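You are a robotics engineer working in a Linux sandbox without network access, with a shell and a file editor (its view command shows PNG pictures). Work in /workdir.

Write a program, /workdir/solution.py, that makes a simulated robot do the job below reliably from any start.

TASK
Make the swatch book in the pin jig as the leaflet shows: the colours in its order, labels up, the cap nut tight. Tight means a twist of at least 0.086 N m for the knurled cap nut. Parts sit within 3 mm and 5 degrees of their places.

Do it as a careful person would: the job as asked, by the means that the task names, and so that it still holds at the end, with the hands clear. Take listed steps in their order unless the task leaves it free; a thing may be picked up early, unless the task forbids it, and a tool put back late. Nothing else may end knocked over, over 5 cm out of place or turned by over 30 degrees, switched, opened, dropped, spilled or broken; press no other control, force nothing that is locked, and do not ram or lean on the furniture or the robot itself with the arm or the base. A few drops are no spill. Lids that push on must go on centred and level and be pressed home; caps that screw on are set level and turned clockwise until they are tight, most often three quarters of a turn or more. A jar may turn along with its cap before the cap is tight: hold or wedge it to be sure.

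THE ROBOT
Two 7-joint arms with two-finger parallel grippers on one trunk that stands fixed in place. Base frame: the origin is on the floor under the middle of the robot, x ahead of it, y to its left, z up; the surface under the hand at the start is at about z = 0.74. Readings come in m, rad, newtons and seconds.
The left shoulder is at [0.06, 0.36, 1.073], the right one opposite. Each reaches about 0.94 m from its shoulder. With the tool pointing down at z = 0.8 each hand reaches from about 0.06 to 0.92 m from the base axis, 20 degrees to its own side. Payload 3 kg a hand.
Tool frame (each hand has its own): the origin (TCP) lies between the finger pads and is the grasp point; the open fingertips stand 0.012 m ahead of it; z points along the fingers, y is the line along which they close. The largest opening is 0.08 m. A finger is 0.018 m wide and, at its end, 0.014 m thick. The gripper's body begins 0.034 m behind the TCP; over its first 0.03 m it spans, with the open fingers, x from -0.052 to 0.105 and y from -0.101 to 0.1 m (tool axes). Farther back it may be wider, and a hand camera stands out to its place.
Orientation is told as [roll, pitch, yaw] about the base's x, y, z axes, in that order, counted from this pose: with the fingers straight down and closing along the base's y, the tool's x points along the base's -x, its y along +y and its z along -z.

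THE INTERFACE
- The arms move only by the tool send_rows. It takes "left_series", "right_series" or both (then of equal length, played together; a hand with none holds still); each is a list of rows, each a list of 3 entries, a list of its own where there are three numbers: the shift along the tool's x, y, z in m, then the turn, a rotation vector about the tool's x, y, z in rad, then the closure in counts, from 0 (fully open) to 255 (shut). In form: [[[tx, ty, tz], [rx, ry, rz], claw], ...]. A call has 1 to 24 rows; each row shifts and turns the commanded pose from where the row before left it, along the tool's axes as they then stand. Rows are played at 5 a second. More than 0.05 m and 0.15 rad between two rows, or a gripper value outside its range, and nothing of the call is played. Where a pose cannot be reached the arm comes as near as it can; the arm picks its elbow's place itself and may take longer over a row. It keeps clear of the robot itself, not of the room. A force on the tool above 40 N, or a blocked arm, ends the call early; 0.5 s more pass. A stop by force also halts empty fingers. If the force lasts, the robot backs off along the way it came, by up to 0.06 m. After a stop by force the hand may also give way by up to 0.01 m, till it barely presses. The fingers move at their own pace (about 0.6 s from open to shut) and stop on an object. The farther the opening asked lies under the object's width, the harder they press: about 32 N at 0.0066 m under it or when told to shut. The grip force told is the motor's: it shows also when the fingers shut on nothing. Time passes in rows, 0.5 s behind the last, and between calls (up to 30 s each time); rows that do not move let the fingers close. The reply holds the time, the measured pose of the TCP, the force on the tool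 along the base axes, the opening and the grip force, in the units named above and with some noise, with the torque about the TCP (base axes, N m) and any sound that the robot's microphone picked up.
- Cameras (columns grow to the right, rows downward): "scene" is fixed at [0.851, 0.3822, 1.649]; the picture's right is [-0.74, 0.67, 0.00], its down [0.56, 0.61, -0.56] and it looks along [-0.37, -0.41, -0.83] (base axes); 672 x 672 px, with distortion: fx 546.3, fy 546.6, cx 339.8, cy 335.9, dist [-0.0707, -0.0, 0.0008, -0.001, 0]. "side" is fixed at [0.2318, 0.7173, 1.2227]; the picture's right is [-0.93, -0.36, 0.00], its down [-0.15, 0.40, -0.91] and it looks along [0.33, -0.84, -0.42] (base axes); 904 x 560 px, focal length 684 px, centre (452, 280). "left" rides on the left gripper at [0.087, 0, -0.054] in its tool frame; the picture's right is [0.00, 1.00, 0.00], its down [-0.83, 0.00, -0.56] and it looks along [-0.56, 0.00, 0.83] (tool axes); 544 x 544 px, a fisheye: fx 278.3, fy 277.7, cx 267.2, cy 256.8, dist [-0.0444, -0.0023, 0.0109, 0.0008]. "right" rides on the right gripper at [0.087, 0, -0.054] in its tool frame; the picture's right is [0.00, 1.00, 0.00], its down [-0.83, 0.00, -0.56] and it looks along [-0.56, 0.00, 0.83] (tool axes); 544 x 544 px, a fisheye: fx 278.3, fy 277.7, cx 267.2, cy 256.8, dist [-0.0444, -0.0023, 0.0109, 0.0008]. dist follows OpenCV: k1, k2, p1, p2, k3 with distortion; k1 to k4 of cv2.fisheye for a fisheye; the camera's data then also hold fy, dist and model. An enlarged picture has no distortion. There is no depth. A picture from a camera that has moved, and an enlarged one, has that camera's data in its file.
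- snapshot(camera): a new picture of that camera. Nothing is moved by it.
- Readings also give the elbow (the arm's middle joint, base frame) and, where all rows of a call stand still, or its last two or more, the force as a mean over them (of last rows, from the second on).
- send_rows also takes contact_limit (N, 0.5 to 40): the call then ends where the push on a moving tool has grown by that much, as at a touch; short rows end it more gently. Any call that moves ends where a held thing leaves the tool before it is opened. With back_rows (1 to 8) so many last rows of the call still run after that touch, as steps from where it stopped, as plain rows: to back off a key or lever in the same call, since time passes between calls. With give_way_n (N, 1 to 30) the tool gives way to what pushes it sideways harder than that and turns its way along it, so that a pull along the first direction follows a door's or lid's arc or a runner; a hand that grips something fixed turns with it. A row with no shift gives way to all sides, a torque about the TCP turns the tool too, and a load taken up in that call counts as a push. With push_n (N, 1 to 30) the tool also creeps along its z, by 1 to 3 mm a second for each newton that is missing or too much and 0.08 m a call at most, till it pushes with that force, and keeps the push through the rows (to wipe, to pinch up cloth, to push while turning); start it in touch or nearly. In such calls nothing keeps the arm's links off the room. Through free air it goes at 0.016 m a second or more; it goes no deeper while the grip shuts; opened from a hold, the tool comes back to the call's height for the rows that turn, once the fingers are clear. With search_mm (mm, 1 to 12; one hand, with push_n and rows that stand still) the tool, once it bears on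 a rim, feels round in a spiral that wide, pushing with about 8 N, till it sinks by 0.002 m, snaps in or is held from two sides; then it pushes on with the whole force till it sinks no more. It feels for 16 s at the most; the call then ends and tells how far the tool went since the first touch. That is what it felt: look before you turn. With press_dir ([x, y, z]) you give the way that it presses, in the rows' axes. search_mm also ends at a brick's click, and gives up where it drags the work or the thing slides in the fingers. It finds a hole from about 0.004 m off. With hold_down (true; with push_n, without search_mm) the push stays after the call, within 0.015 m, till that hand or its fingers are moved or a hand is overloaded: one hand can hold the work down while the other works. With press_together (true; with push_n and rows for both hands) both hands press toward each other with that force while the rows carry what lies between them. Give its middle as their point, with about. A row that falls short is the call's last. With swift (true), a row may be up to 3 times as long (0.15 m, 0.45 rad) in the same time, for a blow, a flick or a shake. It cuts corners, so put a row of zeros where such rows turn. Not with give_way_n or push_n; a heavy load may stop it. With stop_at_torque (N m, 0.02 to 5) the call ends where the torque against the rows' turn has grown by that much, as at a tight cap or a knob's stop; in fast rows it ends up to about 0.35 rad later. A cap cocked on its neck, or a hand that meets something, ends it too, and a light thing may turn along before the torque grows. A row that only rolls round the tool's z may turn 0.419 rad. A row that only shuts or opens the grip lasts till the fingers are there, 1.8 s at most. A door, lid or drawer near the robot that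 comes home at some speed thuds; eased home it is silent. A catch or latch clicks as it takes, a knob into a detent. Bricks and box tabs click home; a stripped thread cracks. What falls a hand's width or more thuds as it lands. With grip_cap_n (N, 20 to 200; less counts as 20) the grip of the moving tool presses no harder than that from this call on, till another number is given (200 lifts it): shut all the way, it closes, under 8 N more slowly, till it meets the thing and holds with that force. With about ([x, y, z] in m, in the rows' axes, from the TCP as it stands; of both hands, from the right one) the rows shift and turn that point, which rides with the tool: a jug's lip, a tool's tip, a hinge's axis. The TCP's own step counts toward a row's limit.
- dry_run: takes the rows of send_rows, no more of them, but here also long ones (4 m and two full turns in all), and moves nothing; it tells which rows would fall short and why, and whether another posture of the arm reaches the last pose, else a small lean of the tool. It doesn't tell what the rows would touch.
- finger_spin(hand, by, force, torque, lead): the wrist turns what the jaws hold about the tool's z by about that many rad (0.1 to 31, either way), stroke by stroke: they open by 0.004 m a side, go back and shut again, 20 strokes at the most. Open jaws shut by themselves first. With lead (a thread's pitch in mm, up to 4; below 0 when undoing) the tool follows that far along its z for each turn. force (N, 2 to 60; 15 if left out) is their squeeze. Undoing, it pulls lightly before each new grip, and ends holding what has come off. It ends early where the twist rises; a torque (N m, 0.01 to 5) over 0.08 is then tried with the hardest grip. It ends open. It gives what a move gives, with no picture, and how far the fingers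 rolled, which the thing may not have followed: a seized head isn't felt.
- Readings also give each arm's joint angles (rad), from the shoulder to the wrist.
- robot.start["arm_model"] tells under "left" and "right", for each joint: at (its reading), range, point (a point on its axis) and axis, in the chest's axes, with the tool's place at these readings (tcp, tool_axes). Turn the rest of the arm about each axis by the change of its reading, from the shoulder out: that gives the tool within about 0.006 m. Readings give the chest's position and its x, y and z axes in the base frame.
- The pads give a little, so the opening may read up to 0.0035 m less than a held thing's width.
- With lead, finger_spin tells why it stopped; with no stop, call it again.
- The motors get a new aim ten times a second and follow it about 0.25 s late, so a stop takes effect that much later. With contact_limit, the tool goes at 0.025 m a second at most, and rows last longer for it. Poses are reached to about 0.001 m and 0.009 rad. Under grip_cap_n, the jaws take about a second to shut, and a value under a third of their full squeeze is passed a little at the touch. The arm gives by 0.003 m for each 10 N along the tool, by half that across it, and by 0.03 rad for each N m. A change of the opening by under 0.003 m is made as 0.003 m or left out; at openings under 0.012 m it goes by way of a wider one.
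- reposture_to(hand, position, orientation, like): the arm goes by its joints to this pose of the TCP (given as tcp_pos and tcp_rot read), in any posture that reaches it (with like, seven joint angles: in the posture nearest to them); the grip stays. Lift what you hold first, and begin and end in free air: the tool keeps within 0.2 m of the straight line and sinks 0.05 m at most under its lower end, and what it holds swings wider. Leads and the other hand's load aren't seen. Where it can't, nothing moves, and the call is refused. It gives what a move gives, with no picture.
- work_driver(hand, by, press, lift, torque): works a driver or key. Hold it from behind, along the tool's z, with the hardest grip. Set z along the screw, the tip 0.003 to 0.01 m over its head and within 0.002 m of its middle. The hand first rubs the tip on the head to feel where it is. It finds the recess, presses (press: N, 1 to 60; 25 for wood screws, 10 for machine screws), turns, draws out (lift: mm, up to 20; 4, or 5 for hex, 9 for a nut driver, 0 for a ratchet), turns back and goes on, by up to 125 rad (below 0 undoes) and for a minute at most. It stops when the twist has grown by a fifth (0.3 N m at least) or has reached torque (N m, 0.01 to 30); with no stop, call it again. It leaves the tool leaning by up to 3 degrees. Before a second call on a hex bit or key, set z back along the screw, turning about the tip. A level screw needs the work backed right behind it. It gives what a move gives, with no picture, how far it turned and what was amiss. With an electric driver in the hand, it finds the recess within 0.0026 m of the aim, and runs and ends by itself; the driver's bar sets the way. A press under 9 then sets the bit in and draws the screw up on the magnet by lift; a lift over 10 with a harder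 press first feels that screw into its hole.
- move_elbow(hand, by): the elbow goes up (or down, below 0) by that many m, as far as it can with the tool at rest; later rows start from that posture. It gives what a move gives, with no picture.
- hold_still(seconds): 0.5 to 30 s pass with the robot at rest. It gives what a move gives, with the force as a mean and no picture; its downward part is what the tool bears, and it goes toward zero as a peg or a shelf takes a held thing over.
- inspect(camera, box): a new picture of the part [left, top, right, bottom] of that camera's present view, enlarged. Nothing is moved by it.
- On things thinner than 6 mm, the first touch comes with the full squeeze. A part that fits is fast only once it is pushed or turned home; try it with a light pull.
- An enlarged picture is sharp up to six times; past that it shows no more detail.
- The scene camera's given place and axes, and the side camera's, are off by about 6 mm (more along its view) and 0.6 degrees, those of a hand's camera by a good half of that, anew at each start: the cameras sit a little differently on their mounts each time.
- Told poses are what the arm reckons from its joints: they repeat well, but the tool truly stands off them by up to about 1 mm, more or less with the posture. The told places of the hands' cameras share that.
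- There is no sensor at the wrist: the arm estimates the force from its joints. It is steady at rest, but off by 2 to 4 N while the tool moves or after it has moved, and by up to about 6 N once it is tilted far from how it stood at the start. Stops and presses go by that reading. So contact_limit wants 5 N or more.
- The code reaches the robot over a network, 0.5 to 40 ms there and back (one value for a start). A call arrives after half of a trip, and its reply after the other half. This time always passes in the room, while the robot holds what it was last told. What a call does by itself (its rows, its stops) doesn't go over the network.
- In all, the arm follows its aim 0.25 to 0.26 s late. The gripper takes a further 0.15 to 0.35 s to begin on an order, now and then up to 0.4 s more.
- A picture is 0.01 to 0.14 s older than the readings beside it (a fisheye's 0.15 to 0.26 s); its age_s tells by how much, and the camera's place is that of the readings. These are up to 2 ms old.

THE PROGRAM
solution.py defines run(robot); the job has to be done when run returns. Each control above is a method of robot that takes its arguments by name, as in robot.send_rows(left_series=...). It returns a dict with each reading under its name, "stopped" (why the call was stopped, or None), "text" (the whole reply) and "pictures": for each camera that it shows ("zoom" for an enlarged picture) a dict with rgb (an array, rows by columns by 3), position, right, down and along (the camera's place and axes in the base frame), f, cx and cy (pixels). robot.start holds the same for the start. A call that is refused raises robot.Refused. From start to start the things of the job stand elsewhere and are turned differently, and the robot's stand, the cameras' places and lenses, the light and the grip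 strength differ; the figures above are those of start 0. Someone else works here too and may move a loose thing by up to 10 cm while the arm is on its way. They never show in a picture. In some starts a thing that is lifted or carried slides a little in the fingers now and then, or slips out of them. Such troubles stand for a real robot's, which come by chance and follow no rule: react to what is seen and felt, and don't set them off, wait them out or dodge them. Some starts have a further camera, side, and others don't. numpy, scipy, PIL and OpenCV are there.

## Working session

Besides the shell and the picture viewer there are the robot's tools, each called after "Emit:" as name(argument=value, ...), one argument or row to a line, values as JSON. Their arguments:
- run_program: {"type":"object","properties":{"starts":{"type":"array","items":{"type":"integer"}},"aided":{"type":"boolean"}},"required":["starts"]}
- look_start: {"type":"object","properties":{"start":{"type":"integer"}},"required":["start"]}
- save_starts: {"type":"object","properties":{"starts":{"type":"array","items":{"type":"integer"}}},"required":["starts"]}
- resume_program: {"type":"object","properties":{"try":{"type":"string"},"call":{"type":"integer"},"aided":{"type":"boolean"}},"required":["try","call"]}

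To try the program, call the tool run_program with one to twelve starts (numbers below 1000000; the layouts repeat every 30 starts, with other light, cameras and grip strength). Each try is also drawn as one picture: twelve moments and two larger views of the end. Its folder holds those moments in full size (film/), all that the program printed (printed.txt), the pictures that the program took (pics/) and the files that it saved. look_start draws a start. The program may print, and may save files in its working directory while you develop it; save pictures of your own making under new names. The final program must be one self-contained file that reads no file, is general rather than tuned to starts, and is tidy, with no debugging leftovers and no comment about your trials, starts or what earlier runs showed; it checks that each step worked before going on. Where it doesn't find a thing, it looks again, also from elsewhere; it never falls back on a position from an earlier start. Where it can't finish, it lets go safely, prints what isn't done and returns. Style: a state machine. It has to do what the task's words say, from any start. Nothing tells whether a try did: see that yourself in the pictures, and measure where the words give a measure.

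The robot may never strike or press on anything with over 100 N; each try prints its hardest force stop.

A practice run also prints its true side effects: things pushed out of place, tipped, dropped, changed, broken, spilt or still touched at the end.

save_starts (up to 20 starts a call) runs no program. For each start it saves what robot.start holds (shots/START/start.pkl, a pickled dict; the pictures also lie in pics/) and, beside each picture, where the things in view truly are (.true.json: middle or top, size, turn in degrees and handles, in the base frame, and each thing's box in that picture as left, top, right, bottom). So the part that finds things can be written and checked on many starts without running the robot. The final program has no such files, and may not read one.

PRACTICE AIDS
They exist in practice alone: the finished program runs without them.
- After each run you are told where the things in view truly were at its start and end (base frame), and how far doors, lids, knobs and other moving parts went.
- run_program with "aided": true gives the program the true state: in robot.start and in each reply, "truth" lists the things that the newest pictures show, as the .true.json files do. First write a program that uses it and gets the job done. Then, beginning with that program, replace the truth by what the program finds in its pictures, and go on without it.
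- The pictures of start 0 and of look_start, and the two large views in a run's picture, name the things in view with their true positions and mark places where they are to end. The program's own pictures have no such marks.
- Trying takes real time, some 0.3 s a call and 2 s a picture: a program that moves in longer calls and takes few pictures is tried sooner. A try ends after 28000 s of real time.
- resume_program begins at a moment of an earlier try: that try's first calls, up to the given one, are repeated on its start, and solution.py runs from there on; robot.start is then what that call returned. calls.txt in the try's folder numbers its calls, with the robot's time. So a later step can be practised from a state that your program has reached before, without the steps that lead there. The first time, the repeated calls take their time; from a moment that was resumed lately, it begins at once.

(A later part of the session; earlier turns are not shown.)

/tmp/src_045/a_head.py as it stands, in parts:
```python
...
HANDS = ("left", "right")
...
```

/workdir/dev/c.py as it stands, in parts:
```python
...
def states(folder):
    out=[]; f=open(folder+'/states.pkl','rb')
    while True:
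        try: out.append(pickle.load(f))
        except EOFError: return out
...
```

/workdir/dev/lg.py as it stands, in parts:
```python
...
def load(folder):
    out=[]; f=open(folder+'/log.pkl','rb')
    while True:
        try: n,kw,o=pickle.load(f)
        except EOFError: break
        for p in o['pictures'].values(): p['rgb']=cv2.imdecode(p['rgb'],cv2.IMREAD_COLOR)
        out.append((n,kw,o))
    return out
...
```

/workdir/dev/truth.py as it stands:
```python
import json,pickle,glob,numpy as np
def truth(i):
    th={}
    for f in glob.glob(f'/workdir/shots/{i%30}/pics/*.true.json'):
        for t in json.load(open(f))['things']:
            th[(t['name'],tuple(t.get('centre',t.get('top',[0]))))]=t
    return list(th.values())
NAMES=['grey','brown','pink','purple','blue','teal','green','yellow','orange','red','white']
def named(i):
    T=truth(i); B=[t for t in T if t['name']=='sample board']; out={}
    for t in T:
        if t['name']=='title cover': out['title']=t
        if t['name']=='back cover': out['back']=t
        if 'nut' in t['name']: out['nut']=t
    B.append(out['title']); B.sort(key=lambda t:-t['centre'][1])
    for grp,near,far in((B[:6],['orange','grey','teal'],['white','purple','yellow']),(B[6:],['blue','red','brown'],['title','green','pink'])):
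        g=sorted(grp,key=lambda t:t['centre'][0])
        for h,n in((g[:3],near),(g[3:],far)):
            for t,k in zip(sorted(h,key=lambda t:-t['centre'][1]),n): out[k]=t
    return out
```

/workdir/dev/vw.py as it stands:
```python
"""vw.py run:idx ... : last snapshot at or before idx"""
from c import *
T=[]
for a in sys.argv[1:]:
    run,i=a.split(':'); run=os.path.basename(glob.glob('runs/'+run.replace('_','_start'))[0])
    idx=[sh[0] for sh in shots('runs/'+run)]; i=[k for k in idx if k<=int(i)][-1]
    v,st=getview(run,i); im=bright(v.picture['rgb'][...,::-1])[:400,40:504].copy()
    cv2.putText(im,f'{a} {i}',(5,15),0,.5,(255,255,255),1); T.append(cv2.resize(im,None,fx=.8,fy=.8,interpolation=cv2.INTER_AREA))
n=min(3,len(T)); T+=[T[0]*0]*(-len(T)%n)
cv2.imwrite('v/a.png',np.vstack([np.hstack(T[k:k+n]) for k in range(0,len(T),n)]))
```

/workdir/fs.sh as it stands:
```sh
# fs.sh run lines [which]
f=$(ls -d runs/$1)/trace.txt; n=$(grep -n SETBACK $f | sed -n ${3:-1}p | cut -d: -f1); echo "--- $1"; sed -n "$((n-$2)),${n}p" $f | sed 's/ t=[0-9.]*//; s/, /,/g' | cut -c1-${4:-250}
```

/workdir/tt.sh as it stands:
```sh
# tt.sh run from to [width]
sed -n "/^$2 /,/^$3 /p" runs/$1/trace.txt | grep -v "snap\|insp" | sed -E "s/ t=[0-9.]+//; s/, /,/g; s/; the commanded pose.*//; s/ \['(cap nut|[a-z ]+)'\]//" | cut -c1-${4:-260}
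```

```bash
cd /workdir && python dev/vw.py 047_183:269 047_183:273 047_183:277; sed -n 60,253p src/c_find.py
```

```text
    if any(colour is None for colour in colours):
        return None
    printed = np.array(colours) - leaflet.colour + SWATCHES["white"]
    gaps = np.stack([colour_gap(printed, colour, 0.3) for colour in SWATCHES.values()], axis=1)
    steps, swatches = linear_sum_assignment(gaps)
    return [list(SWATCHES)[index] for index in swatches] if gaps[steps, swatches].max() < 4.0 else None


def circle(radius, centre=(0.0, 0.0, 0.0), count=16):
    angles = np.arange(count) * 2 * np.pi / count
    return centre + radius * np.stack([np.cos(angles), np.sin(angles), np.zeros(count)], axis=1)


def brassiness(seen):
    """From 0 to 1: brass is much yellower than the bench, in light as in shade."""
    yellow = np.clip((seen[..., 2] - WOOD[2] - 0.12) / 0.2, 0.0, 1.0)
    return yellow * (np.abs(seen[..., 1] - BRASS[1]) < 0.2)


def post_evidence(view, pose):
    """How much of a brass post stands where this pose of the back cover puts it."""
    axis = np.linspace((HOLE_X, 0.0, 0.008), (HOLE_X, 0.0, POST_HEIGHT), 12)
    colours, seen = view.sample(transform(pose, axis[:, None] + circle(0.002, count=6)))
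    return float(np.mean(np.max(brassiness(colours) * seen, axis=1)))


def hole_evidence(view, pose, colour):
    """How clearly a spot unlike the board, ringed by the board's colour, lies at the hole's place."""
    centres = grid(HOLE_X + np.linspace(-0.002, 0.002, 5), np.linspace(-0.001, 0.001, 3)).reshape(-1, 1, 3)
    spot, seen = view.sample(transform(pose, circle(0.001, centres)))
    ring, _ = view.sample(transform(pose, circle(0.0075, centres)))
    rim = np.median(ring, axis=1, keepdims=True)
    contrast = np.linalg.norm(spot - rim, axis=2).mean(axis=1)
    unrest = np.linalg.norm(ring - rim, axis=2).max(axis=1)
    return float(np.max((contrast - unrest) * likeness(rim[:, 0], colour) * seen.all(axis=1)))


def label_contrast(view, pose):
    """How much brighter the label's corner is than the board at both sides of it, or None."""
    across = np.linspace(-0.018, -0.008, 11)
    label, seen = view.sample(transform(pose, grid(np.linspace(-0.055, -0.044, 12), across)))
    beside = [view.median(transform(pose, grid([x], across))) for x in (-0.0595, -0.039)]
    if not seen.all() or any(colour is None for colour in beside):
        return None
    return np.percentile(label[..., 0], 70) - np.mean(beside, axis=0)[0]


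def name_of(view, fit):
    """Which board this is; white in shade looks grey, but its label does not stand out."""
    around, seen = view.sample(transform(fit.pose, BOARD.points + 0.016 * BOARD.normals))
    wood = around[seen & (colour_gap(around, WOOD, 1.0) < 1.5), 0]
    colour = fit.colour - (np.percentile(wood, 75) if len(wood) > 10 else 0.0, 0.0, 0.0)
    fit.rel = colour#DEV
    name = min([*SWATCHES, TITLE], key=lambda name: colour_gap(colour, COLOURS[name]))
    contrast = label_contrast(view, fit.pose)
    if name in ("grey", "white") and contrast is not None:
        return "grey" if contrast > 0.27 else "white"
    return name


def fit_board(view, guess, colour):
    """The name and fit of a loose board, with x toward its hole or post; None if neither shows."""
    fit = fit_outline(view, BOARD, guess, colour, (0.01, 0.01, 0.008, 0.08, 0.08, 0.1), (10, 6, 4, 3))
    if fit.support < 0.4:
        return None, fit
    poses = (fit.pose, fit.pose @ pose_at(yaw=np.pi))
    face, seen = view.sample(transform(fit.pose, grid(np.linspace(-0.03, 0.03, 13), np.linspace(-0.015, 0.015, 7))))
    plain_black = colour_gap(fit.colour, BLACK) < 2.5 and np.mean(seen & (colour_gap(face, fit.colour) > 2.5)) < 0.2
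    posts = [post_evidence(view, pose) * plain_black for pose in poses]
    holes = [hole_evidence(view, pose, fit.colour) for pose in poses]
    fit.evidence = np.round(posts + holes, 2)#DEV
    if max(posts) > 0.4 and max(holes) < 0.25:
        fit.pose = poses[int(np.argmax(posts))]
        return BACK, fit
    fit.pose = poses[int(np.argmax(holes))]
    return (name_of(view, fit) if max(holes) > 0.08 else None), fit


def board_guesses(view, colour, centre, extent, fallen):
    """Poses at which a board of this colour may lie: level on a rack, or anyhow if it has fallen."""
    heights = (RACK_HEIGHT, 0.0, 0.033, 0.052) if fallen else (RACK_HEIGHT,)
    level = [guess for height in heights
             for guess in match_rectangles(view, BOARD, lambda seen: likeness(seen, colour),
                                           BENCH_Z + height + BOARD_THICKNESS, centre, extent, 4 if fallen else 12)]
    changes = [pose_at((along, 0.0, 0.0)) for along in (0.0, -0.014, 0.014)]
    if fallen:
        changes += [pose_at(pitch=0.35), pose_at(pitch=-0.35), *(pose_at(roll=roll) for roll in (0.5, -0.5, 1.1, -1.1))]
    return [guess @ change for change in changes for guess in level]


def find_boards(view, names, centre, extent, earlier, fallen=False):
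    """The best fit for each of the named parts that shows round this place; earlier fits serve as guesses too."""
    found = {}
    for wanted in names:
        guesses = [earlier[wanted].pose] if wanted in earlier else []
        for guess in guesses + board_guesses(view, COLOURS[wanted], centre, extent, fallen):
            name, fit = fit_board(view, guess, COLOURS[wanted])
            if name in names and (name not in found or fit.support > found[name].support):
                found[name] = fit
            if wanted in found and found[wanted].support > 0.9:
                break
    return found


def shows_label(view, pose):
    """Whether a close-up shows lettering in the label's corner of this board."""
    corner = grid(np.arange(-0.055, -0.044, 0.0002), np.arange(-0.018, -0.004, 0.0002))
    brightness = look_up(view.colour, view.project(transform(pose, corner)))[..., 0]
    view.label = np.std(brightness - cv2.blur(brightness, (11, 11)))#DEV
    return np.std(brightness - cv2.blur(brightness, (11, 11))) > 0.08


def fit_held_board(view, expected, colour):
    """The board between the fingers, which may have slid or tipped; None if it does not show."""
    best = None
    for slide, tip in itertools.product((0.0, -0.008, 0.008), (0.0, -0.15, 0.15, -0.3, 0.3)):
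        pivot = view.hand_pose @ pose_at((slide, 0.0, 0.0), pitch=tip)
        fit = fit_outline(view, BOARD, pivot @ expected, colour, (0.002, 0.002, 0.004, 0.03, 0.1, 0.05),
                          (24, 14, 8, 4, 3), pivot)
        if best is None or fit.support > best.support + 0.03:
            best = fit
        if best.support > 0.85:
            break
    return best if best.support > 0.55 else None


NUT_RIMS = np.vstack([circle(radius, (0.0, 0.0, z), 48) for radius, z in NUT_PROFILE])


def fit_nut(view, guess, spreads):
    """Moves the guess until the nut's silhouette covers the brass in a close-up."""
    rays, step = circle(1.0, count=48)[:, :2], np.zeros(6)
    middle = pose_at((0.0, 0.0, NUT_HEIGHT / 2))
    per_pixel = distance(guess, view.pose) / view.picture["f"]

    def placed(step):
        return guess @ middle @ nudge(step) @ inverse(middle)

    def misses(step):
        extents = np.max(view.project(transform(placed(step), NUT_RIMS)) @ rays.T, axis=0)
        return np.max(edge @ rays.T - extents, axis=1) * per_pixel

    for scale in (0.002, 0.0007, 0.0003):
        lines = (view.project((placed(step) @ middle)[:3, 3])
                 + rays[:, None] * np.arange(0.0, 1.6 * NUT_RADIUS / per_pixel)[:, None])
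        brass = np.clip((look_up(view.colour, lines)[..., 2] - WOOD[2] - 0.17) / 0.08, -1.0, 1.0)
        edge = lines[np.arange(len(rays)), np.argmax(np.cumsum(brass, axis=1), axis=1)]
        step = minimise(misses, step, spreads, scale)
    return Fit(placed(step), float(np.mean(np.abs(misses(step)) < 0.0005)), BRASS)


def shows_bore(view, pose):
    """Whether a close-up shows a dark hole where this pose of the nut puts its dome."""
    rings = transform(pose, [circle(radius, (0.0, 0.0, NUT_HEIGHT - 0.001)) for radius in (0.0015, 0.006)])
    bore, face = look_up(view.colour, view.project(rings))[..., 0]
    view.bore = np.percentile(face, 20) - np.median(bore)#DEV
    return np.percentile(face, 20) - np.median(bore) > 0.3


def find_nuts(view, centre, extent, z):
    """Places round the centre where a lone brass spot of the nut's size shows, the clearest first."""
    offsets = np.arange(-extent, extent, 0.001)
    points = grid(centre[0] + offsets, centre[1] + offsets, z)
    colours, seen = view.sample(points)
    brass = (brassiness(colours) * seen).astype(np.float32)
    radius = 0.001 * np.hypot(*np.mgrid[-20:21, -20:21])
    disc, ring = radius <= NUT_RADIUS, (radius > NUT_RADIUS + 0.005) & (radius <= 0.02)
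    score = cv2.filter2D(brass, -1, disc / disc.sum() - 3.0 * ring / ring.sum())
    places = []
    while len(places) < 6 and score.max() > 0.35:
        peak = points[np.unravel_index(np.argmax(score), score.shape)]
        near = np.linalg.norm(points - peak, axis=2) < NUT_RADIUS + 0.006
        spot = near & (brass > 0.4)
        # Printed yellow is greener than brass.
        if colours[spot, 1].mean() > BRASS[1] / 2:
            places.append(points[spot].mean(axis=0))
        score[near] = 0.0
    return places


def bench_limits(view, jig, side, boards):
    """How far beside the jig (side 1: left, -1: right) other things stand, and the bench ends."""
    outward = np.arange(0.1, 0.6, 0.002)
    along = jig[0, 3] + np.arange(-0.19, 0.09, 0.002)
    colours, seen = view.sample(grid(along, jig[1, 3] + side * outward, BENCH_Z))
    gap = colour_gap(colours, WOOD, 1.0)
    end = max(outward[np.mean(seen & (gap < 1.5), axis=0) > 0.2], default=outward[-1])
    taken = max((np.max(side * (transform(fit.pose, BOARD.points)[:, 1] - jig[1, 3])) for fit in boards),
                default=0.0)
    foreign = np.uint8(seen & (gap > 2.5) & (colours[..., 0] > -0.5) & (brassiness(colours) < 0.3))
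    foreign = cv2.morphologyEx(foreign, cv2.MORPH_OPEN, np.ones((4, 4))).any(axis=0)
    standing = min(outward[foreign & (outward > taken + 0.04) & (outward < end - 0.04)], default=np.inf)
    # A thing that stands up shows a little farther out than it is.
    return standing - 0.02, end
```

View /workdir/v/a.png

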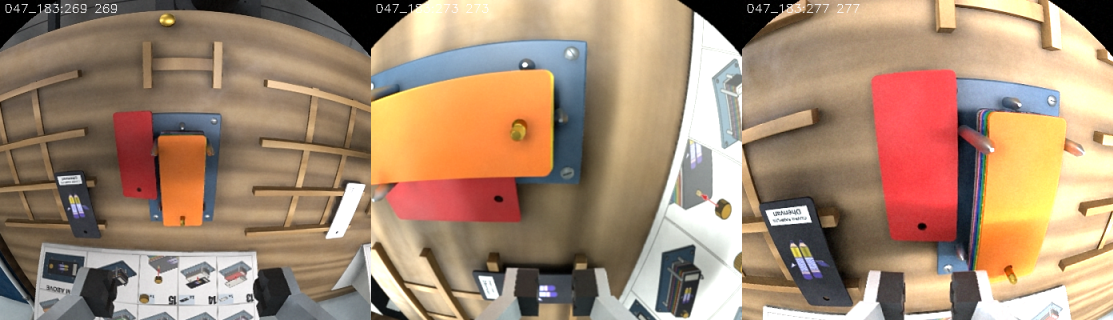

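```bash
cd /workdir && grep -n "SETBACK" runs/047_start188/trace.txt | head -3; awk '/== align \[.green/{c++} c>=1 && c<=3' runs/047_start188/trace.txt | grep -v "snap\|insp" | sed -E "s/ t=[0-9.]+//; s/, /,/g; s/; the commanded pose.*//; s/ q=\[[^]]*\]//" | cut -c1-175 | head -50; grep "fit_outline jig\|# check\|calibrate " runs/047_start188/trace.txt | cut -c1-150
```

```text
319:  # SETBACK it caught on the post or a pin
332:  # SETBACK it caught on the post or a pin
362:  # SETBACK it caught on the post or a pin
  # == align ['green']
180 send r  p=[587.1,-71.2,817.3] r=[-0.004,0.003,-0.002] w=0.0515 g=18.2 F=[0.3,0.6,-0.4]
  # fit_held_board [-9.9,0.7,-4.6] rpy[-0.2,0.2,0.2] s=1.00
  # == lower ['green']
182 send r  p=[586.8,-72.1,806.9] r=[0.003,-0.002,-0.002] w=0.0515 g=17.9 F=[0.2,1.4,-1.1]
183 send r  p=[586.8,-72.1,807.1] r=[0.003,-0.002,-0.002] w=0.0515 g=17.8 F=[0.4,1.3,-0.9]
184 send r  p=[588.2,-72.1,807.0] r=[0.003,-0.002,-0.002] w=0.0515 g=18.7 F=[0.0,0.5,-0.6]
185 send r  p=[586.6,-72.1,806.8] r=[0.003,-0.002,-0.002] w=0.0515 g=17.6 F=[-0.3,0.4,-0.8]
186 send r  p=[587.7,-71.7,807.0] r=[0.003,-0.002,-0.002] w=0.0515 g=17.7 F=[0.1,0.4,0.2]
187 send r  p=[587.7,-71.7,807.1] r=[0.003,-0.002,-0.002] w=0.0515 g=18.5 F=[-0.1,0.6,0.5]
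188 send r  p=[587.2,-72.7,807.0] r=[0.003,-0.002,-0.002] w=0.0515 g=17.6 F=[-0.7,0.7,0.7]
189 send r {'contact_limit': 8} p=[588.2,-71.9,802.0] r=[0.005,-0.009,-0.005] w=0.0515 g=18.3 F=[-1.7,-0.4,5.9]
  # fit_held_board [-9.6,0.7,-4.8] rpy[0.0,-2.1,0.2] s=0.99
  # SETBACK it caught on the post or a pin
  # == recover ['green']
  # == carry ['green']
  # == align ['green']
191 send r  p=[586.7,-72.3,812.0] r=[-0.002,0.045,-0.002] w=0.0515 g=17.8 F=[-0.2,-0.6,-0.9]
  # fit_held_board [-9.7,0.7,-4.8] rpy[-0.0,-2.2,0.2] s=1.00
  # == lower ['green']
193 send r  p=[587.1,-72.3,804.5] r=[-0.002,0.045,-0.002] w=0.0515 g=18.1 F=[1.1,-1.3,-0.1]
194 send r  p=[587.3,-72.2,805.4] r=[-0.002,0.045,-0.002] w=0.0515 g=18.6 F=[1.1,-0.4,-0.2]
195 send r {'contact_limit': 8} p=[587.4,-71.8,800.8] r=[-0.002,0.04,-0.005] w=0.0515 g=17.7 F=[1.0,-0.4,0.2] !! ["stopped in row 6 (right hand): the force on the tool changed
  # fit_held_board [-10.0,0.7,-5.4] rpy[0.3,-8.4,0.0] s=0.99
  # SETBACK it caught on the post or a pin
  # == recover ['green']
  # == put_down ['green']
197 send r  p=[472.9,-195.5,780.4] r=[-0.004,0.148,-0.075] w=0.0512 g=17.5 F=[-1.3,0.8,0.2]
198 send r {'contact_limit': 7} p=[473.5,-195.9,760.8] r=[-0.004,0.148,-0.075] w=0.0512 g=18.0 F=[-0.1,0.6,0.4]
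199 send r  p=[473.5,-195.9,760.8] r=[-0.004,0.148,-0.075] w=0.0663 g=0.0 F=[-0.5,0.8,0.2]
200 send r  p=[473.3,-195.9,780.7] r=[-0.004,0.148,-0.073] w=0.0663 g=0.1 F=[0.2,0.7,-0.8]
  # == approach ['green']
  # plan [-115.4,-122.6,8.4] rpy[0.0,0.0,-4.3] right [19.0,0.0,5.0] rpy[0.0,0.0,0.0] 0.0 None
201 send r  p=[481.7,-195.5,831.5] r=[0.0,0.002,-0.075] w=0.0663 g=0.0 F=[-0.3,0.0,-0.9]
  # find_boards green [462.4,-195.1,757.1] rpy[-0.5,0.6,-4.3] s=1.00 c=[-0.283 -0.593  0.647] rel=-0.30 ev=[ 0.    0.    0.67 -0.  ]
  # plan [-115.3,-123.7,8.4] rpy[0.0,0.0,-4.4] right [19.0,0.0,5.0] rpy[0.0,0.0,0.0] 0.0 None
  # shows_label 0.291
  # == pick ['green']
204 send r  p=[481.9,-196.7,811.8] r=[0.0,0.002,-0.075] w=0.0663 g=0.0 F=[0.1,0.3,0.3]
205 send r {'contact_limit': 7} p=[481.9,-196.3,762.7] r=[0.0,0.002,-0.075] w=0.0663 g=0.1 F=[0.4,1.4,-0.8]
206 send r {'grip_cap_n': 20} p=[481.9,-196.2,762.8] r=[0.0,0.002,-0.075] w=0.051 g=17.4 F=[0.4,1.5,-0.8]
207 send r  p=[481.7,-196.6,782.4] r=[0.0,0.002,-0.075] w=0.051 g=18.1 F=[-0.2,0.4,-1.1]
  # == carry ['green']
  # == align ['green']
208 send r  p=[597.2,-71.0,818.9] r=[0.004,-0.007,0.002] w=0.051 g=17.7 F=[-0.5,0.3,-0.6]
  # fit_held_board [-19.4,0.6,-6.0] rpy[-0.5,0.1,0.2] s=1.00
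  # == lower ['green']
210 send r  p=[596.8,-72.2,808.8] r=[0.007,-0.002,-0.003] w=0.051 g=17.7 F=[0.0,0.1,0.6]
211 send r {'contact_limit': 8} p=[597.6,-71.9,804.8] r=[0.009,-0.009,-0.005] w=0.051 g=17.5 F=[-1.4,0.8,0.5] !! ["stopped in row 6 (right hand): the force on the tool changed
  # fit_held_board [-19.4,0.6,-6.2] rpy[-0.2,-0.9,0.2] s=1.00
  # calibrate [-89.3, -1.5, 56.6] rpy[145.5, -0.3, 90.0] [577.8, -70.0, 748.0] rpy[0.0, 0.0, -0.0]
  # fit_outline jig d=[-0.1, 0.1, -0.5] rpy[0.0, 0.0, 0.1] s=0.92
  # calibrate [-88.5, -2.5, 54.6] rpy[145.5, -0.1, 90.1] [577.7, -71.4, 748.0] rpy[-0.0, -0.0, 0.2]
  # fit_outline jig d=[-0.1, 0.2, 0.1] rpy[-0.0, -0.0, -0.1] s=0.87
  # fit_outline jig d=[-0.2, 0.0, -0.1] rpy[0.0, 0.0, 0.0] s=0.88
  # check [0.0, -0.4, 0.0] rpy[0.2, 0.3, 0.1] 0.97
  # fit_outline jig d=[0.2, -0.3, -0.3] rpy[0.0, 0.0, -0.1] s=0.90
  # check [0.5, 0.2, 0.8] rpy[0.4, -2.2, 0.1] 0.95
  # fit_outline jig d=[-0.2, 0.2, 0.0] rpy[-0.0, -0.0, 0.0] s=0.80
  # check [0.3, 0.5, 0.7] rpy[-0.9, 0.1, 0.9] 0.97
  # fit_outline jig d=[0.0, -0.2, -0.0] rpy[-0.0, 0.0, -0.0] s=0.78
  # check [0.3, 0.4, 1.1] rpy[-0.5, 0.5, 0.7] 0.98
  # fit_outline jig d=[-0.1, 0.5, 0.3] rpy[0.0, 0.0, -0.0] s=0.80
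  # check [0.1, -0.4, 1.0] rpy[0.6, -0.1, -0.6] 0.96
  # fit_outline jig d=[0.2, -0.2, 0.2] rpy[-0.0, 0.0, -0.1] s=0.80
  # check [0.4, 0.5, 0.9] rpy[-0.9, 0.4, 0.2] 0.97
  # fit_outline jig d=[0.0, -0.1, -0.1] rpy[0.0, 0.0, 0.0] s=0.79
  # check [0.7, 0.5, 0.2] rpy[0.4, 0.1, 0.1] 0.98
  # fit_outline jig d=[-0.1, 0.2, 0.2] rpy[-0.0, 0.0, 0.0] s=0.77
  # check [0.6, 0.5, 0.8] rpy[-0.6, 0.5, 0.5] 0.95
  # fit_outline jig d=[0.1, 0.1, -0.2] rpy[0.0, 0.0, 0.1] s=0.77
  # check [0.6, 0.2, 0.2] rpy[0.4, 0.2, 0.2] 0.98
  # fit_outline jig d=[-0.1, -0.4, 0.1] rpy[-0.0, 0.0, -0.0] s=0.77
  # check [0.4, -0.1, 0.5] rpy[0.2, 0.3, -0.6] 0.98
  # fit_outline jig d=[-0.1, -0.1, 0.3] rpy[-0.0, 0.0, 0.1] s=0.77
  # check [0.3, 0.3, 1.1] rpy[-0.3, 0.6, -0.1] 0.96
  # fit_outline jig d=[-0.1, 0.0, 0.0] rpy[0.0, 0.0, -0.0] s=0.77
  # check [-0.1, -0.2, 0.4] rpy[-0.2, 0.1, -0.0] 0.97
  # fit_outline jig d=[-0.2, -0.0, 0.1] rpy[-0.0, 0.0, -0.0] s=0.80
  # check [0.3, 0.0, 0.4] rpy[-0.3, 0.6, -0.4] 0.90
  # fit_outline jig d=[0.4, -0.1, 0.2] rpy[-0.0, -0.0, -0.0] s=0.79
  # fit_outline jig d=[-0.3, 0.3, 0.2] rpy[-0.0, 0.0, -0.1] s=0.79
  # fit_outline jig d=[-0.1, 0.1, 0.3] rpy[-0.0, 0.0, 0.1] s=0.82
  # fit_outline jig d=[0.3, -0.1, 0.4] rpy[-0.0, -0.0, -0.1] s=0.81
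  # fit_outline jig d=[-0.2, 0.1, 0.3] rpy[-0.0, -0.0, 0.0] s=0.79
  # fit_outline jig d=[0.3, -0.4, 0.2] rpy[-0.0, -0.0, 0.1] s=0.78
```

```bash
cd /workdir && awk '/== next_part \[.cap nut/{c++} c>=1' runs/047_start188/trace.txt | grep -v "snap\|insp" | sed -E "s/ t=[0-9.]+//; s/, /,/g; s/; the commanded pose.*//; s/ \['cap nut'\]//" | cut -c1-280 | head -48
```

```text
  # == next_part
  # == search
411 send r  p=[528.0,-341.9,968.9] r=[0.0,0.002,0.0] w=0.0665 g=0.1 F=[-0.5,0.2,-0.8] q=[0.2,-0.1,-0.2,2.5,-0.0,0.8,0.1]
  # find_nuts [[457.3,-450.7,745.5],[530.9,-65.6,745.5],[563.9,-65.9,745.5]]
  # see_nut [0.5,0.3,-0.1] rpy[-0.6,0.1,-0.0] 0.77
  # == approach
  # plan [-120.2,-378.9,-8.1] rpy[0.0,0.0,-0.1] right [0.0,0.0,13.5] rpy[0.0,0.0,0.0] 0.0 None
414 send r  p=[458.5,-448.9,842.1] r=[-0.002,0.003,0.005] w=0.0325 g=0.1 F=[-1.4,2.8,-0.3] q=[0.0,0.1,-0.2,2.7,0.1,0.4,-0.3] !! ['stopped in row 12 (right hand): the force on the tool passed its limit at 40 N (the readings are from after the stop)
  # SETBACK the right hand did not get to where it was sent
  # == recover
415 send r  p=[458.6,-448.6,842.1] r=[0.002,0.005,0.003] w=0.0325 g=0.0 F=[-0.7,2.6,0.3] q=[0.0,0.1,-0.2,2.7,0.1,0.4,-0.3]
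416 send r  p=[457.3,-445.8,858.4] r=[-0.003,0.014,0.01] w=0.0325 g=0.1 F=[-2.6,10.2,-9.0] q=[0.0,0.0,-0.2,2.7,0.0,0.4,-0.2]
417 send r  p=[457.5,-446.2,858.4] r=[-0.009,0.012,0.01] w=0.0325 g=0.1 F=[-2.3,19.1,-15.6] q=[0.0,0.0,-0.2,2.7,-0.0,0.4,-0.2]
  # SETBACK the right hand did not get to where it was sent
  # == recover
418 send r  p=[457.5,-446.2,858.4] r=[-0.009,0.012,0.01] w=0.0325 g=0.0 F=[-1.9,19.0,-16.1] q=[0.0,0.0,-0.2,2.7,-0.0,0.4,-0.2]
419 send r  p=[456.2,-446.0,862.0] r=[-0.011,0.012,0.014] w=0.0325 g=0.0 F=[0.6,0.4,-0.8] q=[0.0,0.0,-0.2,2.7,-0.0,0.4,-0.2] !! ['stopped in row 2 (right hand): the force on the tool passed its limit at 40 N (the readings are from after the stop)
  # SETBACK the right hand did not get to where it was sent
  # == recover
420 send r  p=[455.9,-445.8,861.5] r=[-0.007,0.014,0.014] w=0.0325 g=0.1 F=[0.7,0.7,-0.5] q=[0.0,0.0,-0.2,2.7,-0.0,0.4,-0.2]
421 send r  p=[453.6,-442.6,877.1] r=[-0.007,0.024,0.021] w=0.0325 g=0.1 F=[-0.2,11.4,-10.3] q=[0.0,-0.0,-0.2,2.7,-0.0,0.5,-0.2]
422 send r  p=[454.7,-442.6,878.0] r=[-0.01,0.021,0.016] w=0.0325 g=0.1 F=[-4.4,20.5,-18.2] q=[0.0,-0.0,-0.2,2.7,-0.1,0.5,-0.2]
  # SETBACK the right hand did not get to where it was sent
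  # == recover
423 send r  p=[454.7,-442.6,878.0] r=[-0.012,0.023,0.016] w=0.0325 g=0.0 F=[-3.9,20.2,-18.5] q=[0.0,-0.0,-0.2,2.7,-0.1,0.5,-0.2]
424 send r  p=[454.4,-441.7,881.3] r=[-0.012,0.024,0.021] w=0.0325 g=0.0 F=[0.2,4.4,-1.0] q=[0.0,-0.0,-0.2,2.7,-0.1,0.5,-0.2] !! ['stopped in row 2 (right hand): the force on the tool passed its limit at 40 N (the readings are from after the stop)
  # SETBACK the right hand did not get to where it was sent
  # == recover
425 send r  p=[454.2,-441.8,881.1] r=[-0.012,0.024,0.021] w=0.0325 g=0.0 F=[0.9,3.3,-1.2] q=[0.0,-0.0,-0.2,2.7,-0.1,0.5,-0.2]
426 send r  p=[452.9,-439.4,897.2] r=[-0.007,0.033,0.028] w=0.0325 g=0.0 F=[-0.8,9.8,-8.1] q=[0.0,-0.1,-0.2,2.7,-0.1,0.6,-0.2]
427 send r  p=[453.0,-439.3,898.6] r=[-0.011,0.035,0.024] w=0.0325 g=0.1 F=[-0.4,17.4,-13.9] q=[0.0,-0.1,-0.2,2.7,-0.1,0.6,-0.2]
428 send r  p=[601.5,-75.9,848.2] r=[0.0,-0.007,-0.011] w=0.0325 g=0.1 F=[-0.7,0.8,-0.4] q=[0.4,0.5,0.1,2.0,-0.1,0.6,0.5]
429 send r  p=[596.4,-71.3,842.6] r=[0.0,-0.007,0.007] w=0.0325 g=0.0 F=[0.6,1.5,-1.0] q=[0.4,0.5,0.1,2.0,-0.1,0.6,0.5]
  # fit_outline jig d=[0.4,-0.1,0.2] rpy[-0.0,-0.0,-0.0] s=0.79
  # see_nut [-0.1,0.3,-18.1] rpy[0.0,0.0,0.0] 0.00
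  # == search
432 send r  p=[528.0,-341.4,968.3] r=[0.002,0.002,0.002] w=0.0325 g=0.2 F=[0.2,0.1,-0.7] q=[0.1,-0.1,-0.1,2.5,-0.0,0.8,0.0]
  # find_nuts [[457.2,-451.0,745.5],[530.7,-65.6,745.5],[565.0,-65.8,745.5]]
  # see_nut [0.7,0.4,-0.1] rpy[-0.6,0.0,-0.0] 0.81
  # == approach
  # plan [-120.4,-379.0,-8.1] rpy[0.0,0.0,-0.1] right [0.0,0.0,13.5] rpy[0.0,0.0,0.0] 0.0 None
435 send r  p=[458.0,-451.2,823.5] r=[-0.004,-0.004,0.0] w=0.0325 g=0.0 F=[-0.3,1.8,-0.8] q=[-0.1,0.2,-0.1,2.7,0.1,0.3,-0.3]
  # find_nuts [[457.3,-448.6,745.5]]
  # see_nut [0.4,0.2,0.0] rpy[0.1,0.1,0.0] 1.00
  # plan [-120.7,-376.9,-8.0] rpy[0.0,0.0,-0.1] right [0.0,0.0,13.5] rpy[0.0,0.0,0.0] 0.0 None
  # shows_bore -0.34
  # == pick
439 send r  p=[458.1,-449.0,804.3] r=[-0.004,-0.004,0.0] w=0.0325 g=0.1 F=[0.0,-0.3,-0.4] q=[-0.1,0.2,-0.1,2.7,0.1,0.2,-0.3]
```

```bash
cd /workdir && sh fs.sh 047_start182 8 1 230; awk '/== screw_down/{c++} c>=1' runs/047_start187/trace.txt | grep "fing\|==\|see_nut\|SETB" | sed -E "s/ t=[0-9.]+//; s/, /,/g; s/; the commanded pose.*//; s/ \['cap nut'\]//; s/ q=\[[^]]*\]//" | cut -c1-300
```

```text
--- 047_start182
  # plan [-127.8,-314.4,8.4] rpy[0.0,0.0,3.5] right [19.0,0.0,5.0] rpy[0.0,0.0,0.0] 0.0 None
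77 insp r {'box': [198,72,298,172]} !! ['3.79 times; it has an f,cx and cy of its own']
  # shows_label 0.333
  # == pick ['brown']
78 send r  p=[519.6,-435.0,783.2] r=[-0.002,-0.002,0.062] w=0.066 g=0.1 F=[-0.1,-0.4,0.9] q=[0.1,0.4,-0.2,2.5,0.3,0.3,-0.4]
79 send r {'contact_limit': 7} p=[518.9,-434.6,761.9] r=[-0.002,-0.002,0.062] w=0.066 g=0.0 F=[0.7,-0.6,1.0] q=[0.1,0.4,-0.2,2.5,0.3,0.2,-0.4]
80 send r {'grip_cap_n': 20} p=[518.9,-434.6,761.9] r=[-0.002,-0.002,0.062] w=0.0513 g=17.8 F=[0.5,-0.7,0.9] q=[0.1,0.4,-0.2,2.5,0.3,0.2,-0.4]
81 send r  p=[519.3,-434.0,782.0] r=[-0.002,-0.003,0.062] w=0.046 g=0.1 F=[-0.9,-0.7,-2.0] q=[0.1,0.4,-0.2,2.5,0.3,0.3,-0.4] !! ['stopped in row 3 (right hand): the held thing left the tool; the commanded pose is now the measured 
  # SETBACK it slipped out of the fingers
  # == screw_down
  # see_nut [0.3,0.6,3.2] rpy[-0.0,0.2,-0.0] 0.96
377 fing r {'by': 15.0,'force': 15,'torque': 0.07,'lead': 1.0} p=[526.1,-69.8,804.9] r=[0.005,0.007,-1.241] w=0.0282 g=0.0 F=[2.7,2.0,-0.5] !! ['fingers rolled: 14.992','strokes: 6']
  # see_nut [0.3,0.6,0.9] rpy[-0.1,0.4,-0.0] 0.96
383 fing r {'by': 15.0,'force': 15,'torque': 0.07,'lead': 1.0} p=[525.8,-70.5,803.3] r=[0.005,0.0,0.574] w=0.0282 g=0.0 F=[1.5,0.0,-1.4] !! ['fingers rolled: 10.891','strokes: 6','stopped: the twist at the wrist rose to the torque asked for']
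  # == tighten
  # see_nut [0.5,-0.2,-0.8] rpy[0.1,0.4,0.0] 1.00
394 fing r {'by': 2.5,'force': 15,'torque': 0.15,'lead': 0.0} p=[526.4,-70.4,804.4] r=[0.0,0.004,-1.3] w=0.0279 g=0.1 F=[1.3,1.4,-1.2] !! ['fingers rolled: 2.496','strokes: 2']
  # see_nut [0.6,-0.2,-0.9] rpy[0.1,0.4,0.0] 0.96
400 fing r {'by': 2.5,'force': 15,'torque': 0.13,'lead': 0.0} p=[526.1,-69.2,803.6] r=[-0.002,-0.004,-1.298] w=0.0279 g=0.1 F=[1.9,2.1,0.1] !! ['fingers rolled: 2.496','strokes: 2']
  # see_nut [0.4,1.0,-1.4] rpy[-0.0,0.3,0.0] 0.94
407 fing r {'by': 2.5,'force': 15,'torque': 0.11,'lead': 0.0} p=[526.2,-69.4,803.0] r=[0.002,0.002,-0.812] w=0.0279 g=0.1 F=[0.4,2.2,-0.3] !! ['fingers rolled: 2.496','strokes: 3']
  # SETBACK it does not get tight
  # == recover
  # see_nut [0.5,0.4,-1.8] rpy[-0.1,0.5,-0.0] 0.98
  # == screw_down
  # see_nut [0.6,0.4,-1.8] rpy[-0.1,0.4,-0.0] 0.96
424 fing r {'by': 15.0,'force': 15,'torque': 0.07,'lead': 1.0} p=[527.4,-69.0,803.0] r=[0.002,-0.002,0.569] w=0.0279 g=0.0 F=[1.8,1.9,-0.9] !! ['fingers rolled: 0.541','strokes: 2','stopped: the twist at the wrist rose to the torque asked for']
  # == tighten
  # see_nut [0.6,0.6,-1.5] rpy[-0.1,0.4,-0.0] 0.96
430 fing r {'by': 2.5,'force': 15,'torque': 0.15,'lead': 0.0} p=[527.6,-69.6,802.9] r=[0.002,0.002,-0.768] w=0.0282 g=0.1 F=[0.4,1.0,-0.3] !! ['fingers rolled: 1.466','strokes: 3','stopped: the twist at the wrist rose to the torque asked for']
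  # == check_nut
  # see_nut [0.9,0.6,-2.0] rpy[-0.1,0.4,-0.0] 0.94
  # == finish []
```

```bash
cd /workdir && cat runs/047_start187/printed.txt | head -5; ls runs/047_start188/film; grep -n "^41[1-4] " runs/047_start188/trace.txt | cut -c1-60; sed -n '414,428p' runs/047_start188/calls.txt | tr '\n' ';'; grep -n "40 N" runs/047_start182/trace.txt | cut -c1-200; cat dev/z.py | head -20
```

```text
cap nut: it does not get tight
The swatch book is done.
00_0s.png
01_43s.png
02_73s.png
03_109s.png
04_138s.png
05_194s.png
06_240s.png
07_335s.png
08_416s.png
09_574s.png
10_701s.png
11_846s.png
718:411 send r  t=589.8 p=[528.0,-341.9,968.9] r=[0.0,0.002,
719:412 snap r 
721:413 insp r {'box': [112, 67, 212, 167]} !! ['2.98 times;
725:414 send r  t=592.9 p=[458.5,-448.9,842.1] r=[-0.002,0.0
414 592.9 s send_rows;415 594.0 s send_rows;416 595.2 s send_rows;417 596.3 s send_rows;418 597.4 s send_rows;419 598.4 s send_rows;420 599.5 s send_rows;421 600.6 s send_rows;422 601.7 s send_rows;423 602.9 s send_rows;424 603.8 s send_rows;425 604.9 s send_rows;426 606.0 s send_rows;427 607.1 s send_rows;428 610.9 s send_rows;426:248 send l {'grip_cap_n': 20} t=395.2 p=[729.0,-36.3,752.4] r=[0.0,-0.005,0.047] w=0.0608 g=0.1 F=[-0.8,-0.1,3.4] q=[0.7,1.2,-0.3,0.9,0.3,1.0,0.5] !! ['stopped in row 1 (left hand): the force on t
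from c import *
def zooms(pat):
    out=[]
    for d in sorted(glob.glob('runs/'+pat+'*')):
        a=states(d)[-1][2][1]; rd=None; last=None
        for i,(n,kw,o) in enumerate(load(d)):
            if 'left_tcp_pos' in o: rd=o
            if n=='snapshot': last=o['pictures'][kw['camera']]
            if n=='inspect' and last is not None:
                h=kw['camera']; v=View(last,hp(rd,h),rd[h+'_gripper_width'],a['mount'][h],a['balance'][h])
                t=[np.array(t['centre']) for t in o.get('truth',[]) if 'nut' in t['name']]
                out.append((d[5:].replace('start','')+':'+str(i),v,CloseUp(o['pictures']['zoom'],v),t[0] if t else None))
    return out
def sheet(T,n=8,s=150):
    T=[cv2.resize(t,(s,s),interpolation=cv2.INTER_AREA) for t in T]; T+=[T[0]*0]*(-len(T)%n)
    cv2.imwrite('v/a.png',np.vstack([np.hstack(T[k:k+n]) for k in range(0,len(T),n)]))
if __name__=='__main__':
    T=[]
    for name,v,z,t in zooms(sys.argv[1]):
        im=z.picture['rgb'][...,::-1].copy()
```

```bash
cd /workdir && cat > solution.py <<'E'
def run(robot):
    print({k: v for k, v in robot.start.items() if k.startswith("right")})
    for cam in ("scene", "side", "left", "right"):
        try:
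            robot.snapshot(camera=cam)
        except robot.Refused:
            pass
E
```

```text
(no output)
```

Emit:
resume_program(
  try="047_start188",
  call=417,
)

```text
start 188: the program ran to its end; ended at 596 s after 4 calls; force stops 1, the hardest at 40 N; side effects: none; picture: runs/048_start188/film.png
truly, at the start (base frame, m): back cover middle [0.514, 0.214, 0.776], turned -94.0 degrees; sample board middle [0.449, 0.169, 0.755], turned -87.0 degrees; sample board middle [0.451, -0.356, 0.755], turned -93.0 degrees; sample board middle [0.607, -0.367, 0.755], turned -95.0 degrees; sample board middle [0.605, 0.177, 0.755], turned -86.0 degrees; sample board middle [0.463, -0.192, 0.755], turned -94.0 degrees; sample board middle [0.453, 0.087, 0.755], turned -88.0 degrees; sample board middle [0.613, -0.286, 0.755], turned -93.0 degrees; sample board middle [0.609, 0.095, 0.755], turned -88.0 degrees; sample board middle [0.445, 0.251, 0.755], turned -87.0 degrees; sample board middle [0.457, -0.274, 0.755], turned -94.0 degrees; sample board middle [0.6, 0.259, 0.755], turned -88.0 degrees; title cover middle [0.619, -0.204, 0.755], turned -94.0 degrees; knurled cap nut middle [0.458, -0.449, 0.746], turned 109.0 degrees; punched section middle [0.569, 0.38, 0.829], turned -90.0 degrees; back board middle [0.507, 0.38, 0.829], turned -90.0 degrees
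truly, at the end (base frame, m): back cover middle [0.578, -0.07, 0.777], turned -90.0 degrees; sample board middle [0.578, -0.07, 0.762], turned -90.0 degrees; sample board middle [0.578, -0.071, 0.764], turned -90.0 degrees; sample board middle [0.578, -0.071, 0.766], turned -90.0 degrees; sample board middle [0.578, -0.07, 0.769], turned -90.0 degrees; sample board middle [0.577, -0.07, 0.771], turned -90.0 degrees; sample board middle [0.578, -0.07, 0.774], turned -90.0 degrees; sample board middle [0.578, -0.07, 0.776], turned -90.0 degrees; sample board middle [0.578, -0.071, 0.778], turned -90.0 degrees; sample board middle [0.578, -0.07, 0.781], turned -91.0 degrees; sample board middle [0.578, -0.07, 0.783], turned -90.0 degrees; sample board middle [0.577, -0.07, 0.786], turned -90.0 degrees; title cover middle [0.577, -0.071, 0.788], turned -90.0 degrees; knurled cap nut middle [0.458, -0.449, 0.746], turned 109.0 degrees; drying rack middle [0.535, -0.28, 0.747], turned -94.0 degrees; punched section middle [0.445, 0.38, 0.829], turned -90.0 degrees
truly, parts that move: stitcher flywheel turns from 0 (shut) to 360 (open) degrees: -0 at the start, -0 to -0 on the way, -0 at the end
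{'right_tcp_pos': [0.4573, -0.4463, 0.8583], 'right_tcp_rot': [-0.009, 0.012, 0.01], 'right_ft_force': [-2.3, 19.1, -15.6], 'right_mean force': [-2.27, 19.36, -15.83], 'right_wrist_torque': [-0.85, 0.33, 0.2], 'right_gripper_width': 0.0325, 'right_grip_force': 0.1, 'right_joint angles': [0.031, 0.033, -0.241, 2.702, -0.007, 0.417, -0.215], 'right_elbow': [0.1511, -0.3771, 1.3858], "right joints allow a turn about the tool's z of": [2.269, -3.316]}
```

```bash
cd /workdir && ls runs/048_start188/pics | grep png | tail -6; python - <<'E'
import cv2,numpy as np,glob
F=sorted(glob.glob('runs/048_start188/pics/*.png'))[-4:]
T=[cv2.imread(f) for f in F]; T=[cv2.resize(t,None,fx=560/t.shape[0],fy=560/t.shape[0]) for t in T]
T=[t for t,f in zip(T,F) if 'scene' in f or 'side' in f]
cv2.imwrite('v/a.png',np.hstack(T))
E
```

```text
465_scene.png
466_side.png
467_left.png
468_right.png
```

View /workdir/v/a.png

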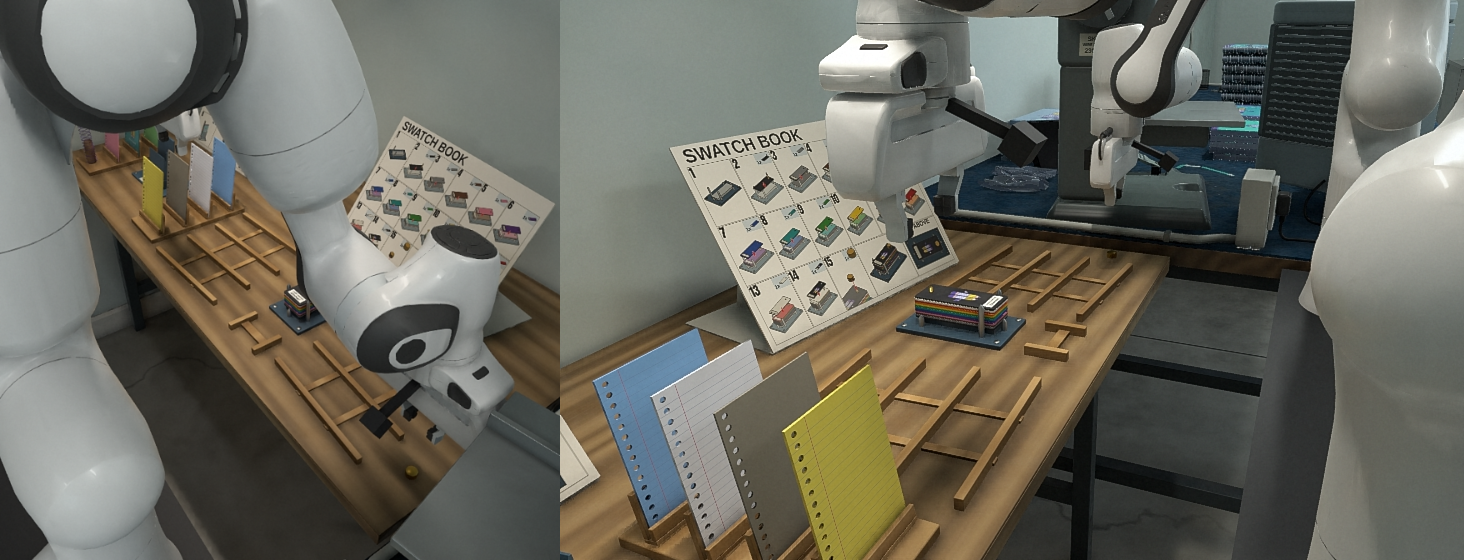

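```bash
cd /workdir && cat > /tmp/q.py <<'E'
from c import *
j=json.load(open('runs/048_start188/pics/466_side.json')) if os.path.exists('runs/048_start188/pics/466_side.json') else json.load(open('runs/047_start188/pics/000_side.json'))
print(j)
for u,v in ((1243,119),(1243,127),(1150,118),(1150,126),(1215,145)):
    d=np.array(j['along'])+np.array(j['right'])*(u-560-j['cx'])/j['f']+np.array(j['down'])*(v-j['cy'])/j['f']
    p=np.array(j['position']); print(u,v,p+d*(-0.543-p[1])/d[1])
for f in sorted(glob.glob('runs/04[457]*')):
    st=states(f)[-1][2][0]
    if ('right','beyond') in st['tall']: print(f[-8:],[round(float(st['tall'][h,k][1][0]),3) for h in HANDS for k in ('things','beyond')],end=' | ')
im=cv2.imread('runs/048_start188/pics/466_side.png')[0:280,480:800]; cv2.imwrite('v/a.png',cv2.resize(im,None,fx=2.5,fy=2.5,interpolation=cv2.INTER_CUBIC))
E
PYTHONPATH=dev python /tmp/q.py
```

```text
Traceback (most recent call last):
  File "/tmp/q.py", line 1, in <module>
    from c import *
  File "/workdir/dev/c.py", line 2, in <module>
    exec(''.join(open(f).read() for f in sorted(glob.glob('src/*.py'))))
    ~~~~^^^^^^^^^^^^^^^^^^^^^^^^^^^^^^^^^^^^^^^^^^^^^^^^^^^^^^^^^^^^^^^^
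  File "<string>", line 12, in <module>
ModuleNotFoundError: No module named 'cv2'
```

View /workdir/v/a.png

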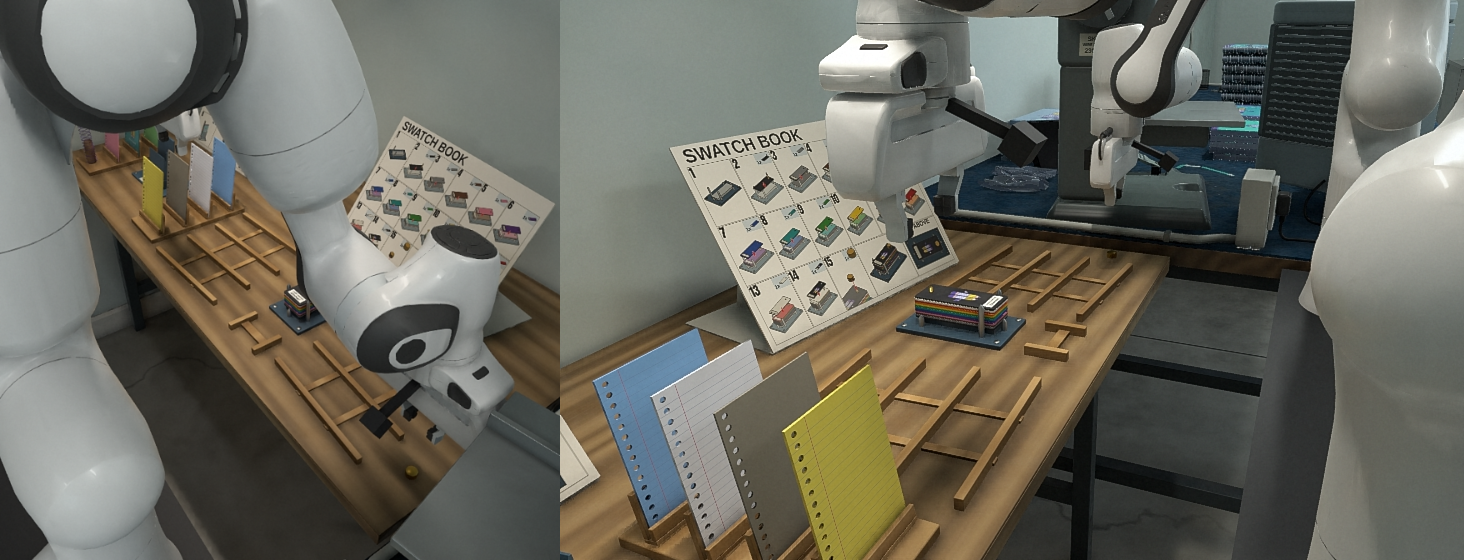

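```bash
cd /workdir && cp /tmp/q.py dev/q.py && python dev/q.py
```

```text
{'position': [0.1573, 0.7404, 1.169], 'right': [-0.9215, -0.3885, 0.0], 'down': [-0.1396, 0.3311, -0.9332], 'along': [0.3625, -0.8599, -0.3593], 'f': 700.3, 'cx': 452.0, 'cy': 280.0, 'age_s': 0.032}
1243 119 [ 0.267 -0.543  0.994]
1243 127 [ 0.265 -0.543  0.981]
1150 118 [ 0.427 -0.543  0.987]
1150 126 [ 0.426 -0.543  0.973]
1215 145 [ 0.309 -0.543  0.947]
start127 [0.393, 0.576, 1.0, 0.448] | start129 [0.393, 0.576, 1.0, 0.448] | start130 [0.393, 0.576, 1.0, 0.45] | start132 [0.393, 0.576, 1.0, 0.45] | start133 [0.395, 0.562, 1.0, 0.448] | start134 [0.395, 0.578, 1.0, 0.448] | start135 [0.391, 0.576, 1.0, 0.45] | start136 [0.391, 0.576, 1.0, 0.448] | start137 [0.397, 0.572, 1.0, 0.45] | start139 [0.395, 0.568, 1.0, 0.45] | start141 [0.393, 0.568, 1.0, 0.448] | start142 [0.393, 0.576, 1.0, 0.448] | start143 [0.395, 0.576, 1.0, 0.45] | start144 [0.393, 0.576, 1.0, 0.45] | start145 [0.393, 0.576, 1.0, 0.448] | start147 [0.395, 0.578, 1.0, 0.45] | start148 [0.393, 0.572, 1.0, 0.45] | start149 [0.391, 0.574, 1.0, 0.45] | start153 [0.393, 0.572, 1.0, 0.45] | start164 [0.395, 0.576, 1.0, 0.448] | start170 [0.393, 0.572, 1.0, 0.448] | start171 [0.391, 0.574, 1.0, 0.448] | start176 [0.393, 0.576, 1.0, 0.448] | start179 [0.393, 0.568, 1.0, 0.448] | start180 [0.393, 0.576, 1.0, 0.448] | start181 [0.393, 0.57, 1.0, 0.45] | start182 [0.393, 0.572, 1.0, 0.45] | start183 [0.395, 0.576, 1.0, 0.45] | start184 [0.395, 0.576, 1.0, 0.45] | start185 [0.395, 0.572, 1.0, 0.45] | start186 [0.391, 0.574, 1.0, 0.446] | start187 [0.393, 0.572, 1.0, 0.448] | start188 [0.395, 0.576, 1.0, 0.45] | start189 [0.393, 0.576, 1.0, 0.448] | start190 [0.393, 0.572, 1.0, 0.45] | 
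```

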